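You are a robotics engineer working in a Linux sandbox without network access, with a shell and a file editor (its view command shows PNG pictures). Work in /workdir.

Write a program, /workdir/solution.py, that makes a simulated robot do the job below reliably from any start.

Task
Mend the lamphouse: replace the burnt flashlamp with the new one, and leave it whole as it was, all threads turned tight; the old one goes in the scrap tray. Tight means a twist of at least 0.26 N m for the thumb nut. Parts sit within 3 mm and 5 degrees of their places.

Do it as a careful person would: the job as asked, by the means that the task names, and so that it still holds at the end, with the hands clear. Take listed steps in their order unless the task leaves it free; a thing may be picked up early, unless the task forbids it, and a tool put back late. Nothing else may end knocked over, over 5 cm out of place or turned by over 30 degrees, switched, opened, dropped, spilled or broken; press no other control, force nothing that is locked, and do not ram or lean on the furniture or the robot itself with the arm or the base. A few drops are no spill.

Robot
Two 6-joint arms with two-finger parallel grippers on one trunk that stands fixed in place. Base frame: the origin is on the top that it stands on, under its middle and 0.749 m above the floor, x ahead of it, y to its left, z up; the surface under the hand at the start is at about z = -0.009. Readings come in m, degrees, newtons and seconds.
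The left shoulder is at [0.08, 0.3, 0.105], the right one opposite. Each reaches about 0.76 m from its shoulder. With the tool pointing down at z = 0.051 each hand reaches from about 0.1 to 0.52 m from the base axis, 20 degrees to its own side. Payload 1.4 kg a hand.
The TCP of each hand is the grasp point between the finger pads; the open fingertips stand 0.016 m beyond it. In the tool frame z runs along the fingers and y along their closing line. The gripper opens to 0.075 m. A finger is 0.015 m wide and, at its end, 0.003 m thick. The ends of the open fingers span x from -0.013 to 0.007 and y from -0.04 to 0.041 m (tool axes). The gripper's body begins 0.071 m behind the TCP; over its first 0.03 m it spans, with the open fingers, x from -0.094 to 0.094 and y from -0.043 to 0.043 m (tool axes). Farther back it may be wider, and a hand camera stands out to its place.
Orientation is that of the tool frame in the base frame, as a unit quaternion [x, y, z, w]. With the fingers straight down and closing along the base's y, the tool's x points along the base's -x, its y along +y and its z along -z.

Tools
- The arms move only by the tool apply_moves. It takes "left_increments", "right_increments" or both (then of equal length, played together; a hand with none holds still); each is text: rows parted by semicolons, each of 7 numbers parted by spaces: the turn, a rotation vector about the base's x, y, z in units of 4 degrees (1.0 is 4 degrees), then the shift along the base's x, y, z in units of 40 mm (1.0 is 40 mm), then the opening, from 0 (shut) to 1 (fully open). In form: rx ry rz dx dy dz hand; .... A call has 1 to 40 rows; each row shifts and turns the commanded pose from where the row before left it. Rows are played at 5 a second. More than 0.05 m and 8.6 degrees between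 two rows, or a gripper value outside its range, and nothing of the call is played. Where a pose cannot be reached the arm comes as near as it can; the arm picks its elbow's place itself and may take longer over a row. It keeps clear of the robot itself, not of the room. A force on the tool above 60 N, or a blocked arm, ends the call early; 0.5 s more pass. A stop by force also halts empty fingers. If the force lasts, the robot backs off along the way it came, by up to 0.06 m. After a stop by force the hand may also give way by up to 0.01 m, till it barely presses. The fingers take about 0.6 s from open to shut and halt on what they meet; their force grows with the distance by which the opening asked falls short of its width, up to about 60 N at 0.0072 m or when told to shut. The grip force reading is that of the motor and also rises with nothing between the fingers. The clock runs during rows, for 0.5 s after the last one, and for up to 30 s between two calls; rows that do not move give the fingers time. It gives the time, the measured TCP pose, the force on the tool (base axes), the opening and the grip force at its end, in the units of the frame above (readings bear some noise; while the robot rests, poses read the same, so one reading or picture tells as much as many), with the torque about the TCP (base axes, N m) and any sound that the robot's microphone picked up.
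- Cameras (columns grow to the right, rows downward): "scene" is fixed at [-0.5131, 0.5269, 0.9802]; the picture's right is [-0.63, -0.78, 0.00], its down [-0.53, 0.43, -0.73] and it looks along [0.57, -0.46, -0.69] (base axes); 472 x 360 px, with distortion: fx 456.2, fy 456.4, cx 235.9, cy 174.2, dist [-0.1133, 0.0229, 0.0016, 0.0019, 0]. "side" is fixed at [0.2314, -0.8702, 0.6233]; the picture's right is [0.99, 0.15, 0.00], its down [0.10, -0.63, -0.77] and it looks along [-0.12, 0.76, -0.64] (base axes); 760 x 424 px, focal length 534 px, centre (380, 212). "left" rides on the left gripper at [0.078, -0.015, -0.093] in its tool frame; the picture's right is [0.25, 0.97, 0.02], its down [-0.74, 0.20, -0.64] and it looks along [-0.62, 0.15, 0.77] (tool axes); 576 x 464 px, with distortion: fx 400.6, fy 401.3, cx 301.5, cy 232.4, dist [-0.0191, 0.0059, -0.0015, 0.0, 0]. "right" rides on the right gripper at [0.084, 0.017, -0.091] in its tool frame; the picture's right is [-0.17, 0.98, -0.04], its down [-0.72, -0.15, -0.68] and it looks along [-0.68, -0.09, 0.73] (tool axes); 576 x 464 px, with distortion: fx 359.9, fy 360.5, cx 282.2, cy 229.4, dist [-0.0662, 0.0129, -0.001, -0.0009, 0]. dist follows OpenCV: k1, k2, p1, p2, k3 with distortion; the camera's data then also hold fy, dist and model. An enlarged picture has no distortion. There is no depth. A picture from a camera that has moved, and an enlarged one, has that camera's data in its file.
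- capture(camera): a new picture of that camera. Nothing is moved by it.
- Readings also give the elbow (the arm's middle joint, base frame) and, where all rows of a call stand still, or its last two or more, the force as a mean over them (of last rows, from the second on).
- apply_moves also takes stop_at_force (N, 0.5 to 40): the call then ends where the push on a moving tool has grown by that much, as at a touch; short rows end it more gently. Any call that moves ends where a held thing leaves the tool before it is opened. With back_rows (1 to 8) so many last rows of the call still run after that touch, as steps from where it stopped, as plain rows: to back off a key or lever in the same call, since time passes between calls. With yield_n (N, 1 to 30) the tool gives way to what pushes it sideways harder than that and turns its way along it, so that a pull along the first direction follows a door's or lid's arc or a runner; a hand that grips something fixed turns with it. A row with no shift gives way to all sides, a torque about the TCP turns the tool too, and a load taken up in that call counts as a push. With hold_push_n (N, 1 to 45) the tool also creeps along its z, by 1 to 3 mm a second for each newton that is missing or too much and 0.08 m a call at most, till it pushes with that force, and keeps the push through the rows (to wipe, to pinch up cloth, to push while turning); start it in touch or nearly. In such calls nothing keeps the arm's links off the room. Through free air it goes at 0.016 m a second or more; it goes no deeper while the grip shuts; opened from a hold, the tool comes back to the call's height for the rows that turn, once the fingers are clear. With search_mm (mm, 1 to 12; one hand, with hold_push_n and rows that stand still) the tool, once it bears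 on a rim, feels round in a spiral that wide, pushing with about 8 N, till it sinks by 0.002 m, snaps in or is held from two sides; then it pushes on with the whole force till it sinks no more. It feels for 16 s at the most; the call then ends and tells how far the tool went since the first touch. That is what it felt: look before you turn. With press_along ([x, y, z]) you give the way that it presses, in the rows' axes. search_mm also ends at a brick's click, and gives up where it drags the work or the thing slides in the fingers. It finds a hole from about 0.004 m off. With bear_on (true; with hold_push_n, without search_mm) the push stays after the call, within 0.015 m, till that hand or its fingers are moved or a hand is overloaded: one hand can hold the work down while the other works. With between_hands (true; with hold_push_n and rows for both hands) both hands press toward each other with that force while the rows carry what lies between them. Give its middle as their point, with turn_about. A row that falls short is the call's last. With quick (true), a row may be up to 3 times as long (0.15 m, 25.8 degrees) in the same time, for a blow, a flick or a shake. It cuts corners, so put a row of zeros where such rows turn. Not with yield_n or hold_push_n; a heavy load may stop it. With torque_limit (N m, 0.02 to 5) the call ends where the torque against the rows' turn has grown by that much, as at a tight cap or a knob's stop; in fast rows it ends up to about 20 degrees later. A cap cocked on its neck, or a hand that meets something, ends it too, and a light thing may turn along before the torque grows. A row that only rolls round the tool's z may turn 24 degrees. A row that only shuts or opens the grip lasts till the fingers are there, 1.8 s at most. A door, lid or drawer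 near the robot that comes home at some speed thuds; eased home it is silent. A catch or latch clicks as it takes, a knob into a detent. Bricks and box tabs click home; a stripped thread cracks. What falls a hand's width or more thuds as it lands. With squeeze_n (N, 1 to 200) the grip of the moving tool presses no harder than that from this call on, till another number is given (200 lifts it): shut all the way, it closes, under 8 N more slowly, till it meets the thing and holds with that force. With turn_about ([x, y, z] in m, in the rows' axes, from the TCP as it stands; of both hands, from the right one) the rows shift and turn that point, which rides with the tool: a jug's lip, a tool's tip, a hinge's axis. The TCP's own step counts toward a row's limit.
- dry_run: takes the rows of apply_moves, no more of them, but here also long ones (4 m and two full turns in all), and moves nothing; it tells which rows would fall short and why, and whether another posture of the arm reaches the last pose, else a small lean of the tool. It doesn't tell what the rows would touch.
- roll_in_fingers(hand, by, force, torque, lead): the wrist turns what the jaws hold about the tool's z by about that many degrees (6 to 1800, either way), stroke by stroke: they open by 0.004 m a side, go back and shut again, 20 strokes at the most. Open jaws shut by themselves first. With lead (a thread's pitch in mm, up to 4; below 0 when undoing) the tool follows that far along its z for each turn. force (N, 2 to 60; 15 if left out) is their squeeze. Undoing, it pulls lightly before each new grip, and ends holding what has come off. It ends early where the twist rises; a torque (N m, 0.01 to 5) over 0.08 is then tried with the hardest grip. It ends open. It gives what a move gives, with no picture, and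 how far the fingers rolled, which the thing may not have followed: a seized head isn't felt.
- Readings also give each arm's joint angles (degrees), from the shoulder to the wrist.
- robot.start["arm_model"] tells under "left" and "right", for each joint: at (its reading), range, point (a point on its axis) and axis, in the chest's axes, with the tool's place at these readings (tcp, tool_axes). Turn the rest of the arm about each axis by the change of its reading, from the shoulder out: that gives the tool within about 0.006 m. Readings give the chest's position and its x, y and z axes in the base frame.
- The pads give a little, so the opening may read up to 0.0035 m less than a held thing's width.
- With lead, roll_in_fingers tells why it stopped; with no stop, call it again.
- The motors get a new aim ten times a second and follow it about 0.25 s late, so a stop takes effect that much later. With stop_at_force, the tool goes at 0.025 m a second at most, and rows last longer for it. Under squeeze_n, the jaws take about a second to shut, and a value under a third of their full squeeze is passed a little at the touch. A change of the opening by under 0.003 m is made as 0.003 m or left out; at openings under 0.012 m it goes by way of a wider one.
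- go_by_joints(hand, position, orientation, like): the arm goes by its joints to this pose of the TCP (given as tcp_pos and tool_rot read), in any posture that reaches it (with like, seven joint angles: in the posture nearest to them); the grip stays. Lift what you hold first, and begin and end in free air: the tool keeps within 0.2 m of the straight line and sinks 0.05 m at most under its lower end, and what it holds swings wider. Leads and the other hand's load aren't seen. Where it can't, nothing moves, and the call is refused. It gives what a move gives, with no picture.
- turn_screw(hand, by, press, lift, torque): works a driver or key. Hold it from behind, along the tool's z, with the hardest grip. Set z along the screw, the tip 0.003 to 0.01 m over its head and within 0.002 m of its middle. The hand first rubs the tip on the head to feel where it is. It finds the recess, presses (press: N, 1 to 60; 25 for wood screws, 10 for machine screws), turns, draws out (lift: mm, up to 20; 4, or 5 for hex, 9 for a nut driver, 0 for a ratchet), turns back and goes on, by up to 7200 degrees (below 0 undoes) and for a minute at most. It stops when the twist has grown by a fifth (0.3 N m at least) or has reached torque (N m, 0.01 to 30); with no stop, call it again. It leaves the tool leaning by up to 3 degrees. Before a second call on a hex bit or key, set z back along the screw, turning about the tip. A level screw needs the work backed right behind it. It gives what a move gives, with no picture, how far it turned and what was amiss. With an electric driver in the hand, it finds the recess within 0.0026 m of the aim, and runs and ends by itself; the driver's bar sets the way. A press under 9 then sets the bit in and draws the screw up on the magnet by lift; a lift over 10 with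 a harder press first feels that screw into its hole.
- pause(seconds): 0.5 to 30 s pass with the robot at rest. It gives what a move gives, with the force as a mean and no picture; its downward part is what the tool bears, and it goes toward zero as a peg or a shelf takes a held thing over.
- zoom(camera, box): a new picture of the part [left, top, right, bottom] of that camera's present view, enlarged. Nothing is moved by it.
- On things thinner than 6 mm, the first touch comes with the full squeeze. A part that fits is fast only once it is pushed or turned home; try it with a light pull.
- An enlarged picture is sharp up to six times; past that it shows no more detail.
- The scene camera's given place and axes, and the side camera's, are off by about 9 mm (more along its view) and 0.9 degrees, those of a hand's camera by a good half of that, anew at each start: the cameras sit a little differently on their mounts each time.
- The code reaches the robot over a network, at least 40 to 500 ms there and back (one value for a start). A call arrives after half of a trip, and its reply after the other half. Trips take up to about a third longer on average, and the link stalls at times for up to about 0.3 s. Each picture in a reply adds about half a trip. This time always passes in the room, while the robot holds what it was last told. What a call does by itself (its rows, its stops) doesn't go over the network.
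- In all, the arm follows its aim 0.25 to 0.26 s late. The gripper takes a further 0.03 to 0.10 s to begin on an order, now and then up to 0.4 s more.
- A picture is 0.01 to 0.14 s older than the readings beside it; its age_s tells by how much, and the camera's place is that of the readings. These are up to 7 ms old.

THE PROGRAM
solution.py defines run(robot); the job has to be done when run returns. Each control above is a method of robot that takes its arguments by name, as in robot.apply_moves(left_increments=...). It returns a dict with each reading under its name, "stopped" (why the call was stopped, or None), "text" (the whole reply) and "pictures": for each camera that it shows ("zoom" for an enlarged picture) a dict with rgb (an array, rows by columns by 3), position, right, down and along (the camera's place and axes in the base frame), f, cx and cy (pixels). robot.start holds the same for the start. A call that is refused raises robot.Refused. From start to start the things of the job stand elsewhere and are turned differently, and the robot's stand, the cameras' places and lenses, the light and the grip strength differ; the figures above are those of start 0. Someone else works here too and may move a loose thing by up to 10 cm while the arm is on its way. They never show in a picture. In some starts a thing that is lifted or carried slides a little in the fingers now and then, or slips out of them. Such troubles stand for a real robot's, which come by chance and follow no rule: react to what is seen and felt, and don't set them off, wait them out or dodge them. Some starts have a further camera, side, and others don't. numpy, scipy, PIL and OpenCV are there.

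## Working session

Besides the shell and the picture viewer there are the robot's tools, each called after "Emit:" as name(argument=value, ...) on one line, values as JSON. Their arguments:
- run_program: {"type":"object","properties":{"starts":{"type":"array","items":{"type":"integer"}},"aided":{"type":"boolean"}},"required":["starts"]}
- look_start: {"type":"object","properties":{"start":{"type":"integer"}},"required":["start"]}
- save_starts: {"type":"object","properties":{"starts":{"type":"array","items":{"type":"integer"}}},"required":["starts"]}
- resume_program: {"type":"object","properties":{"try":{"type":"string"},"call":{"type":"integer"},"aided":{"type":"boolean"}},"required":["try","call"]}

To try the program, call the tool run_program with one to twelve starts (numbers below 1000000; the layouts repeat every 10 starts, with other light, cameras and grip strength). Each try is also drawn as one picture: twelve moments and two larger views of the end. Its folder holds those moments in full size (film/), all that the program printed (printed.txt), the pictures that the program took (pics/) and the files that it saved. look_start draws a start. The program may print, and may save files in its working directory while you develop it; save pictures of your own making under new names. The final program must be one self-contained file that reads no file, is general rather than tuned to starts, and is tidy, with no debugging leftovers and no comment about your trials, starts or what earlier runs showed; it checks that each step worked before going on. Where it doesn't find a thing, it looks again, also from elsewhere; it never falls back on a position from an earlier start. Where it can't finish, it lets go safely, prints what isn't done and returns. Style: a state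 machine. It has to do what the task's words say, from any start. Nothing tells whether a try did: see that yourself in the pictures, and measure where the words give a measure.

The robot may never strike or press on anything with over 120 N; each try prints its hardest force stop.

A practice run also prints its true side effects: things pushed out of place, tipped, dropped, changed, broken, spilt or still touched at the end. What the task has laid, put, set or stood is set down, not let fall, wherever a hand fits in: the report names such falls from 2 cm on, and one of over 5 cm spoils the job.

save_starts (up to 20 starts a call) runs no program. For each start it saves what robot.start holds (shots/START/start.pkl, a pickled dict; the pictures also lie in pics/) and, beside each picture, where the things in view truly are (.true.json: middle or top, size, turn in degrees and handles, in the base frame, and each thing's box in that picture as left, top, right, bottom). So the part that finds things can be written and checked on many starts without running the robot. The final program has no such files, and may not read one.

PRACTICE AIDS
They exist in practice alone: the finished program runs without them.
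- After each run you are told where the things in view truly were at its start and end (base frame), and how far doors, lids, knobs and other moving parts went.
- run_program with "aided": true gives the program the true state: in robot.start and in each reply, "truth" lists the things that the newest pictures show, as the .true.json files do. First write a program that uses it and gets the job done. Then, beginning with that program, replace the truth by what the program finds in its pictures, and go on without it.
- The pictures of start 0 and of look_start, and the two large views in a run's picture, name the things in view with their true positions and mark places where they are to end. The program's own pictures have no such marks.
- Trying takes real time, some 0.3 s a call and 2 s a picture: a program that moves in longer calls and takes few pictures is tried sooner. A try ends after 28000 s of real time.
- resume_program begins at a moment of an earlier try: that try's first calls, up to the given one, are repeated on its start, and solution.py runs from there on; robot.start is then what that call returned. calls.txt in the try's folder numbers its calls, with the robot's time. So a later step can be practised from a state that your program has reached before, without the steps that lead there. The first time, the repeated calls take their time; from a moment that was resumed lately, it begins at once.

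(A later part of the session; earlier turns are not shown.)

```bash
cd /workdir; ls; tail -5 /tmp/z1 /tmp/z2; wc -l src/*
```

```text
builds
cases
data
dev
pics
runs
shots
solution.py
src
src_v1
src_v2
src_v3
src_v4
src_v6
start0
view
   124 src/10_geometry.py
   137 src/20_solids.py
   157 src/25_shapes.py
   174 src/30_vision.py
   219 src/40_belief.py
   260 src/50_arm.py
    91 src/55_view.py
   201 src/60_room.py
   236 src/70_eyes.py
   436 src/80_hands.py
   209 src/85_spanner.py
   195 src/90_job.py
  2439 total
```

```bash
cd /workdir; tail -n 4 /tmp/z1; tail -n 4 /tmp/z2; grep -c . /tmp/z1 /tmp/z2; grep FAIL /tmp/z1 /tmp/z2; pgrep -af fuzz; cat src/80_hands.py
```

```text
460 ok 34s low -2 harsh -2 slip 15 reflector hood->[ 485. -339.] | 
462 ok 45s low 8 harsh -1 slip 2 second thumb nut->[ 128. -269.] | 
464 ok 26s low 7 harsh -0 slip 16 clamp plate->[503. 440.] | 
466 ok 19s low 12 harsh 6 slip 99 clamp plate->[502. 416.] | 
477 ok 26s low 9 harsh 1 slip 99 first thumb nut->[167. 296.] | 
479 ok 26s low 12 harsh 3 slip 14 lamp cradle->[177. 440.] | 
481 ok 34s low -2 harsh 4 slip 1 first thumb nut->[294. 548.] | draw the second thumb nut snug: there is no room for the right hand.
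483 ok 25s low 7 harsh 6 slip 99 reflector hood->[280. 266.] | screw on the first thumb nut: the left hand was stopped: out of reach. tighten the first thumb nut: the left hand was stopped: out of reach. try both thumb nuts again: the left hand was stopped: out of reach.
/tmp/z1:64
/tmp/z2:72
/tmp/z2:389 FAIL 11s low 12 harsh 5 slip 16 reflector hood->[505. 383.] | fit the reflector hood: there is no room for the left hand. fit the reflector hood: there is no room for the left hand. fit the reflector hood: there is no room for the left hand. fit the reflector hood: there is no room for the left hand.
/tmp/z2:399 FAIL 11s low 12 harsh 1 slip 99 reflector hood->[525. 408.] | fit the reflector hood: there is no room for the left hand. fit the reflector hood: there is no room for the left hand. fit the reflector hood: there is no room for the left hand. fit the reflector hood: there is no room for the left hand.
# ----------------------------------------------------------------------------- taking and placing parts

LAST_RESORT = 30
IN_SEAT = spread((0.7, 0.5, 0.2), (0.2, 0.2, 0.5))


class Hands:
    """Chooses grips, and takes parts from one place to another. It shuns the postures of earlier mishaps."""

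    def __init__(self, room, eyes):
        self.room, self.eyes, self.belief = room, eyes, room.belief
        self.plots = {}
        self.mishaps = []
        self.balked = False

    def use(self, arm):
        self.room.make_way(arm)
        self.eyes.acquaint(arm)

    # Choosing

    def holds(self, part, leans=(0, -8, 8, -16, 16, -24, 24, -32, 32)):
        """Costs and poses in the tool's frame at which a part can be held, best with one end in the camera's view."""
        floor = self.belief.pose()[2, 3] + (0.003 if part.parent is self.room.tray else 0) - part.pose()[2, 3]
        end = part.solid.bounds()[1][0] * part.scale()
        ahead = 0.5 * max(end - 0.048, 0)
        along, lean = combinations([ahead, -0.6 * end, 0.6 * end] if ahead else [0], np.array(leans) * DEG)
        tips = max(part.tips * part.scale(), floor + 0.0008) + 0.007 * np.abs(lean)
        tool = raised(pose(np.outer(along, EX)), tips) @ spin(EY, lean) @ spin(EX, np.pi) @ pose(-FINGERTIP * EZ)
        return 2 * np.abs(lean) + 2 * LAST_RESORT * (along != ahead if ahead else lean != 0), inv(tool)

    def likenesses(self, part):
        """Costs and turns that leave a part as it lies. A lamp can be taken from aside too, best out of pockets."""
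        rolls = np.array([0, -8, 8, -16, 16] if part in (self.room.old_lamp, self.room.new_lamp) else [0]) * DEG
        toll = 3 if part.parent in (self.room.cradle, self.room.body) else LAST_RESORT
        return np.repeat(toll * np.abs(rolls), len(part.turns)), np.vstack(part.turns @ spin(EX, rolls)[:, None])

    def strain(self, arm, part, hold, poses, on, laden=True):
        """How awkward it is to have a part at these poses on something; infinite where it can't be done."""
        tools = poses @ inv(hold)
        cost = np.full(len(tools), np.inf)
        reach = norm((tools[:, :3, 3] - arm.base)[:, :2])
        some = np.flatnonzero(reach < 0.62)
        if len(some):
            q = arm.solve(np.stack([tools[some], raised(tools[some], part.entry + 0.012)]))
            leeway = arm.leeway(q).min(0)
            some, q, leeway = some[leeway > 1.5 * DEG], q[:, leeway > 1.5 * DEG], leeway[leeway > 1.5 * DEG]
        if len(some):
            skip = [part, self.room.other(arm)] + ([] if on is self.belief else self.room.pile(on))
            load = apply(hold, part.solid.frame(0.03) * part.scale()) if laden else np.zeros((0, 3))
            to_things, to_robot = self.room.clearance(arm, q, part.opening(), load, skip, table=False).min(1)
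            clear = np.minimum(to_things, to_robot - 0.016 * (on is self.belief) - 0.005 * len(arm.barred[:2]))
            cost[some] = np.where((to_things > -0.005) & (to_robot > -0.01), ramp(leeway, 8 * DEG, 0), np.inf)
            cost[some] += 4 * ramp(clear, 0.025, -0.002) ** 2 + 6 * ramp(reach[some], 0.28, 0.6) ** 2
            cost[some] -= LAST_RESORT * (clear < -0.002) * clear / MM
            for posture in arm.barred:
                cost[some] += 5 * LAST_RESORT * (norm((q - posture) * JOINT_EFFORT).min(0) < 0.025)
            for which, posture in self.mishaps:
                cost[some] += 1.2 * (which is arm) * ramp(norm((q[0] - posture) * JOINT_EFFORT), 0.16, 0.06)
        return cost

    def place_pose(self, on, base):
        return self.belief.pose() @ base if on is self.belief else on.spot(base)

    def reversal(self, part, turns, on, bases):
        """For each turn and base, the cost of leaving the lamphouse, its hood or its plate the other way round."""
        one_way = on is self.room.body and part in (on, self.room.hood, self.room.plate)
        return LAST_RESORT * one_way * (np.outer((part.seat @ turns)[..., 0, 0], bases[:, 0, 0]) < 0)

    def plan(self, part, on, bases, costs, least=np.inf):
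        """The best arm, turn of the part, hold and one of the bases to bring a part to; None if there is none."""
        best, (tolls, turns) = None, self.likenesses(part)
        costs = costs + self.reversal(part, turns, on, bases)
        for arm in self.room.arms:
            for cost, hold in zip(*self.holds(part)):
                cost = cost + tolls + (0 if arm in self.eyes.acquainted else 0.3)
                if cost.min() < least:
                    cost = cost + self.strain(arm, part, hold, part.pose() @ turns, part.parent, laden=False)
                if cost.min() < least:
                    cost = cost[:, None] + costs + self.strain(arm, part, hold, self.place_pose(on, bases), on)
                if cost.min() < least:
                    turn, base = np.unravel_index(cost.argmin(), cost.shape)
                    least, best = cost.min(), (arm, turns[turn], hold, bases[base])
        return best

    def parking(self, part):
        """Poses on the bare table where a part has room, and their costs."""
        free = ndimage.binary_closing(self.eyes.bare, iterations=2)
        points = apply(self.belief.pose(), CHART[free] + 0.004 * EZ)
        apart = [thing.distance(points) - 0.012 * (thing is self.room.stand)
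                 for thing in self.room.known([part]) if thing.parent is self.belief]
        apart += [other.solid.distance(apply(inv(self.belief.pose() @ base), points) / other.scale())
                  for other, base in self.plots.items() if other is not part and other.parent is self.room.body]
        free[free] = np.min(apart, 0) > 0.011
        space = ndimage.distance_transform_edt(free) * CELL
        high = part.solid.bounds()[1] * part.scale()
        cells = np.argwhere(space > high[1])
        if not len(cells):
            raise Trouble(f"the table has no room for the {part.name}")
        cells, yaws = self.belief.random.choice(cells, 30000), self.belief.random.uniform(0, TURN, 30000)
        spine = np.linspace(-1, 1, 15)[:, None, None] * (high[0] - 0.7 * high[1]) * rot(np.outer(yaws, EZ))[:, :2, 0]
        spare = ndimage.map_coordinates(space, (cells + spine / CELL).T, order=1).min(1) - high[1]
        some = np.flatnonzero(spare > 0)[:400]
        if not len(some):
            raise Trouble(f"the table has no room for the {part.name}")
        bases = flat(CHART[tuple(cells[some].T)] + part.lift(), yaws[some])
        return bases, 2 * norm((bases - part.pose())[:, :2, 3]) + 0.8 * ramp(spare[some], 0.02, 0)

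    def book(self, part):
        """Keeps a place on the table free for a part."""
        plan = self.plan(part, self.belief, *self.parking(part), LAST_RESORT)
        if plan:
            self.plots[part] = plan[3]

    # Moving

    def approach(self, arm, target, thing):
        """Takes the hand high over a pose at a thing, and makes sure that the thing is still there."""
        T = target()
        top = max([each.rim()[:, 2].max() for each in self.room.pile(thing)]) if thing else -np.inf
        height = max(top + FINGERTIP + 0.02 - T[2, 3], 0.035)
        low, over = arm.upward(T, height)[[0, -1]]
        try:
            self.room.go(arm, over)
        except Trouble:
            arm.barred.append(low)
            raise
        self.check_hold(arm)
        seen = not thing or self.eyes.look(arm, thing) or self.eyes.look(arm, thing, thing.rim())
        if not seen:
            self.refind(arm, thing)
        if norm((target() - T)[:2, 3]) > 0.015 or (np.abs(offset(T, target())[3:]) / DEG > (20, 20, 8)).any():
            raise Trouble("the aim has moved")
        if not seen:
            self.room.make_way(arm)
            self.room.go(arm, over)

    def refind(self, arm, thing):
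        if not self.eyes.inspect(arm, thing):
            lowest = thing.lowest()
            self.eyes.find(thing if lowest is not thing and self.eyes.inspect(arm, lowest) else lowest)

    @staticmethod
    def holding(arm, part):
        return (-0.021 if part.tilt else -0.0045) < arm.gap - part.width * part.scale() < 0.004

    def check_hold(self, arm):
        if arm.held and not self.holding(arm, arm.held):
            raise Trouble(f"the {arm.held.name} has slipped")

    def seek(self, arm):
        """Finds a part that has left the fingers: where it came from or was to go, or else on the table."""
        part, lost = arm.held, arm.held.pose()
        fallen = flat(lost[:3, 3] * (1, 1, 0) + part.lift(), bearing(lost[:, 0]))
        arm.held = None
        self.back_off(arm)
        for on, base in part.haunts[::-1] + [(self.belief, fallen)]:
            part.put(on, base, spread((4, 4, 2), (1, 2, 4)))
            if norm((part.pose() - lost)[:2, 3]) < 0.04 and self.eyes.study(arm, part):
                return
        self.eyes.find(part)

    def straddle(self, arm, part, target):
        """Brings the open fingers to both sides of a part."""
        arm.grip(part.opening() + 0.012)
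        self.approach(arm, target, part)
        above = (part.solid.bounds()[1][2] - part.tips) * part.scale() + 0.004
        arm.asked = part.opening()
        arm.move(raised(target(), above))
        self.eyes.look(arm, part)
        arm.settle(raised(target(), above), within=2 * MM, tries=2)
        arm.steer(raised(target(), 0.004))
        self.eyes.look(arm, part)
        arm.settle(target(), within=0.6 * MM, tries=4)

    def clasp(self, arm, part):
        arm.grip(0, squeeze_n=part.squeeze)
        if not self.holding(arm, part):
            raise Trouble(f"the fingers didn't close on the {part.name}")

    def adopt(self, arm, part, turn, hold):
        """Believes from now on that a part, turned into its like, goes with the hand."""
        slid = offset(hold, inv(arm.pose()) @ part.pose() @ turn) * (1, 0, 1, 0, 1, 0)
        part.haunts, part.seat = [(part.parent, part.base)], part.seat @ spun_like(pose(), EZ, turn)
        part.put(arm, hold @ nudge(slid), spread((1.5, 0.5, 1.5 * part.sway), (1.5, 2 * part.sway, 0.7)))
        arm.held = part

    def draw_up(self, arm, height, force):
        """Pulls straight up, with that force at most. Tells whether the hand rose."""
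        start = arm.pose()
        for _ in range(25):
            risen, spare = arm.pose()[2, 3] - start[2, 3], force + arm.push()
            if risen > height:
                return True
            if spare < 1:
                break
            arm.steer(raised(start, risen + min(0.0015 * spare, 0.008)), free=False)
        arm.play([arm.q + arm.sag] * 2)
        return False

    def pick(self, arm, part, turn, hold):
        self.straddle(arm, part, lambda: part.pose() @ turn @ inv(hold))
        self.clasp(arm, part)
        guided = 0 if part.parent is self.belief and self.room.elbow_room(part) > 0.008 else part.entry
        self.adopt(arm, part, turn, hold)
        free = arm.pose()[2, 3] + guided + 0.004
        for force in (12, 15, 18):
            if self.draw_up(arm, free - arm.pose()[2, 3], force):
                break
            self.wriggle(arm, -5)
        else:
            part.put(*part.haunts[0], spread(2, 2))
            self.release(arm, part)
            raise Trouble(f"the {part.name} sticks")
        self.check_hold(arm)
        self.eyes.look(arm)

    @staticmethod
    def wriggle(arm, push, strength=1.0):
        """Presses down with that force, while it nudges the held part to all sides and twists it."""
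        angles = np.arange(12) * TURN / 6
        leads = [arm.lead_for((strength * np.cos(angle), strength * np.sin(angle), -push),
                              (0, 0, 0.25 * strength * np.sin(1.5 * angle))) for angle in angles]
        arm.play(arm.q + arm.sag + np.array(leads + 2 * [arm.lead_for(-push * EZ)]))

    @staticmethod
    def touch_down(arm, target):
        """Lowers the hand toward a pose till it bears on something. Tells how far above the pose that is."""
        gliding = max(arm.push(), 1.0)
        for _ in range(20 + int((arm.pose() - target)[2, 3] / 0.003)):
            above = arm.pose()[2, 3] - target[2, 3]
            if arm.push() > gliding + 3 or above < -0.008:
                break
            arm.steer(raised(target, above - 0.003), free=False)
        return arm.pose()[2, 3] - target[2, 3]

    def lay(self, arm, target):
        """Sets the held part down on something flat. If it bears early twice running, it is the hold that is askew."""
        arm.move(raised(target(), 0.016))
        self.eyes.look(arm)
        arm.steer(raised(target(), 0.01))
        self.balked = self.touch_down(arm, target()) > 0.0075 and not self.balked
        if self.balked:
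            raise Trouble(f"the {arm.held.name} came down on something")

    def insert(self, arm, target):
        """Lowers the held part into its guides. Where it is caught, it tries again a little aside."""
        part, body = arm.held, self.room.body
        entry = part.entry * part.scale()
        arm.move(raised(target(), entry + 0.012))
        self.eyes.look(arm, body)
        for attempt in range(14):
            aside = pose(0.5 * MM * np.sqrt(max(attempt - 1, 0)) * rot(2.4 * attempt * EZ)[0])
            arm.steer(raised(aside @ target(), entry + 0.006))
            self.eyes.look(arm, body)
            self.eyes.look(arm, body, self.near_end(arm))
            for height in (0.004, 0.003, 0.002):
                arm.settle(raised(aside @ target(), entry + height), within=0.4 * MM, tries=2)
            if norm((arm.pose() - aside @ target())[:2, 3]) > 0.006:
                raise Trouble(f"the {part.name} is caught beside its place")
            above = self.touch_down(arm, aside @ target())
            for _ in range(3):
                if above > 0.002:
                    self.wriggle(arm, 2)
                    before, above = above, self.touch_down(arm, raised(arm.pose(), target()[2, 3] - arm.pose()[2, 3]))
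                    if above > before - 0.002:
                        break
            self.check_hold(arm)
            part.doubt((1, 0.1, 1.5 * part.sway), (1, 3 * part.sway, 0.3))
            self.eyes.look(arm, body)
            rim = part.rim()
            miss = rim - apply(target() @ inv(arm.pose()), rim)
            if miss[:, 2].max() < 0.0035 and norm(miss[:, :2]).max() < 0.0055:
                return
            arm.move(raised(target(), entry + 0.012), pace=0.005)
        raise Trouble(f"the {part.name} doesn't go into its place")

    @staticmethod
    def near_end(arm):
        """Points around the end of the held part that the camera sees best."""
        rim = arm.held.rim(0.005)
        ahead = apply(inv(arm.pose()), rim)[:, 0]
        return surroundings(rim[ahead > min(ahead.max(), 0.06) - 0.03])

    def release(self, arm, part, height=0.035):
        """Takes the strain off, opens the fingers and draws them up."""
        arm.play([arm.q + arm.sag + arm.lead_for(-EZ)] * 2)
        width, T = arm.gap, arm.pose()
        arm.play([arm.q + arm.sag] * 3, [width + 0.004, part.opening(), part.opening()])
        arm.held = None
        arm.follow(arm.upward(T, height))

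    def let_sink(self, arm, part):
        """Draws the fingers off a part on its edge so that the upper one helps it over, and sees how it ends up."""
        arm.play([arm.q + arm.sag] * 3, arm.gap + 0.008)
        arm.held = None
        arm.move(arm.pose() @ pose((0, -0.03 * arm.pose()[2, 1], -0.035)), pace=0.004)
        self.eyes.find(part)

    def back_off(self, arm):
        """Takes a hand up from wherever a step has left it; an empty one opens first."""
        if not arm.held:
            arm.play([arm.q + arm.sag] * 2, min(arm.gap + 0.015, OPEN))
        if arm.pose()[2, 3] < 0.12:
            path = arm.upward(arm.pose(), min(0.135 - arm.pose()[2, 3], 0.05))
            if arm.refuses(path):
                self.room.rest(arm)
            else:
                arm.follow(path)

    def place(self, arm, on, base):
        part = arm.held
        part.haunts.append((on, base))

        def target():
            return self.place_pose(on, base) @ part.tipped(part.tilt) @ inv(arm.hold())

        self.approach(arm, target, None if on is self.belief else on)
        if on is self.room.body:
            self.insert(arm, target)
            part.put(on, base, spread(1.5, (1, 1.5, 1.5)))
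        else:
            self.lay(arm, target)
            part.put(on, base, spread((4, 4, 0.3 if on is self.belief else 3), (0.2, 0.2, 4)))
        if part.tilt:
            self.let_sink(arm, part)
            return
        self.release(arm, part)
        if not (self.eyes.look(arm, part) or self.eyes.inspect(arm, part)):
            self.refind(arm, part)
            raise Trouble(f"the {part.name} isn't where it was put")

    def deliver(self, arm, on, bases, costs):
        """Puts what a hand holds at one of these places. Tells whether it reaches any."""
        part = arm.held
        costs = costs + self.reversal(part, pose(), on, bases)
        costs = costs + self.strain(arm, part, arm.hold(), self.place_pose(on, bases) @ part.tipped(part.tilt), on)
        if costs.min() < LAST_RESORT:
            self.place(arm, on, bases[costs.argmin()])
        return costs.min() < LAST_RESORT

    def set_aside(self, arm):
        if not self.deliver(arm, self.belief, *self.parking(arm.held)):
            raise Trouble(f"the {arm.name} reaches no place for the {arm.held.name}")

    def abandon(self, arm):
        """Lowers what a hand holds onto whatever lies below, and lets go."""
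        part = arm.held
        self.touch_down(arm, raised(arm.pose(), self.belief.pose()[2, 3] - part.rim()[:, 2].min()))
        part.tilt = 0
        part.put(self.belief, inv(self.belief.pose()) @ part.pose(), spread(4, 4))
        self.release(arm, part)

    def tip_back(self, part):
        """Turns a part that has fallen over toward its foot, at a place from where it can be taken again."""
        def strain(arm, hold, poses, laden=True):
            return self.strain(arm, part, hold, poses, self.belief, laden)

        def hold_at(tilt, yaw, lean):
            tool = spin(EZ, yaw) @ spin(EY, lean) @ downward((FINGERTIP - 0.004) * EZ, 0)
            return inv(pose(part.middle()) @ spin(EX, -tilt) @ tool)

        best, least, (bases, costs) = None, np.inf, self.parking(part)
        places, turns = self.belief.pose() @ bases, part.turns if part.tilt > 170 * DEG else part.turns[:1]
        ways = [(arm, *heave) for arm in self.room.arms for heave in part.heaves]
        costs += 2 * np.min([strain(arm, hold_at(0, yaw, lean), places) for arm, yaw, lean, swing in ways if swing], 0)
        for arm, yaw, lean, swing in ways:
            hold, tilt = hold_at(part.tilt, yaw, lean), part.tilt - np.clip(part.tilt, -swing, swing)
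            taking = strain(arm, hold, part.pose() @ turns, laden=False)
            if np.isfinite(taking.min()):
                whole = taking.min() + 6 * abs(tilt) + costs + strain(arm, hold, places @ part.tipped(tilt))
                if whole.min() < least:
                    least, best = whole.min(), (arm, turns[taking.argmin()], hold, bases[whole.argmin()], tilt)
        if best is None:
            raise Trouble(f"no hand can stand the {part.name} up")
        arm, turn, hold, base, tilt = best
        self.use(arm)
        self.pick(arm, part, turn, hold)
        part.tilt = tilt
        self.place(arm, self.belief, base)

    def stand_up(self, part):
        for _ in range(5):
            if part.tilt:
                self.tip_back(part)
        if part.tilt:
            raise Trouble(f"the {part.name} doesn't stand up")

    def bring(self, part, on, bases, costs=0):
        """Takes a part to one of these places, by way of the table if no hand reaches both ends."""
        if part.parent in self.room.arms:
            if not part.tilt and self.deliver(part.parent, on, bases, costs):
                return
            self.set_aside(part.parent)
        self.stand_up(part)
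        plan = self.plan(part, on, bases, costs, LAST_RESORT)
        if plan is None and on is not self.belief:
            stops, _ = self.parking(part)
            middle = (part.pose() + self.place_pose(on, bases[0]))[:2, 3] / 2
            self.bring(part, self.belief, stops, 12 * norm(stops[:, :2, 3] - middle))
        plan = plan or self.plan(part, on, bases, costs)
        if plan is None:
            raise Trouble(f"no hand can bring the {part.name} there")
        arm, turn, hold, base = plan
        self.use(arm)
        self.pick(arm, part, turn, hold)
        self.place(arm, on, base)

    @staticmethod
    def drag(arm, target):
        """Takes a hand that grips something on the table to a pose, pushing as hard as that proves to need."""
        force, torque = np.zeros(3), np.zeros(3)
        for T in [*between(arm.pose(), target, 0.003, 1.5 * DEG), target, target, target]:
            stopped = arm.play([arm.trace(T) + arm.sag + arm.lead_for(force, torque)] * 2)
            if stopped:
                raise Trouble(f"the {arm.name} was stopped: {stopped}")
            force = np.clip(force + (T - arm.pose())[:3, 3] * (150, 150, 0), -9, 9)
            torque = np.clip(torque + 4 * rotvec(T @ inv(arm.pose())) * EZ, -0.9, 0.9)

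    def shove(self, by):
        """Takes the lamphouse by the block under its hood, and slides it by this offset."""
        body = self.room.body
        motion = body.pose() @ nudge(by) @ inv(body.pose())
        rim, plan = apply(raised(motion, 0.006), body.rim()), self.plan(body, body, nudge(by) @ body.turns, 0)
        if plan is None or min(other.distance(rim).min() for other in self.room.known(self.room.pile(body))) < -0.003:
            raise Trouble("there is no room to slide the lamphouse")
        arm, turn, hold, _ = plan
        self.use(arm)
        self.straddle(arm, body, lambda: body.pose() @ turn @ inv(hold))
        self.clasp(arm, body)
        self.drag(arm, motion @ arm.pose())
        body.base = motion @ body.base
        body.doubt((4, 4, 0), (0, 0, 2))
        self.release(arm, body, 0.075)
        self.refind(arm, body)
```

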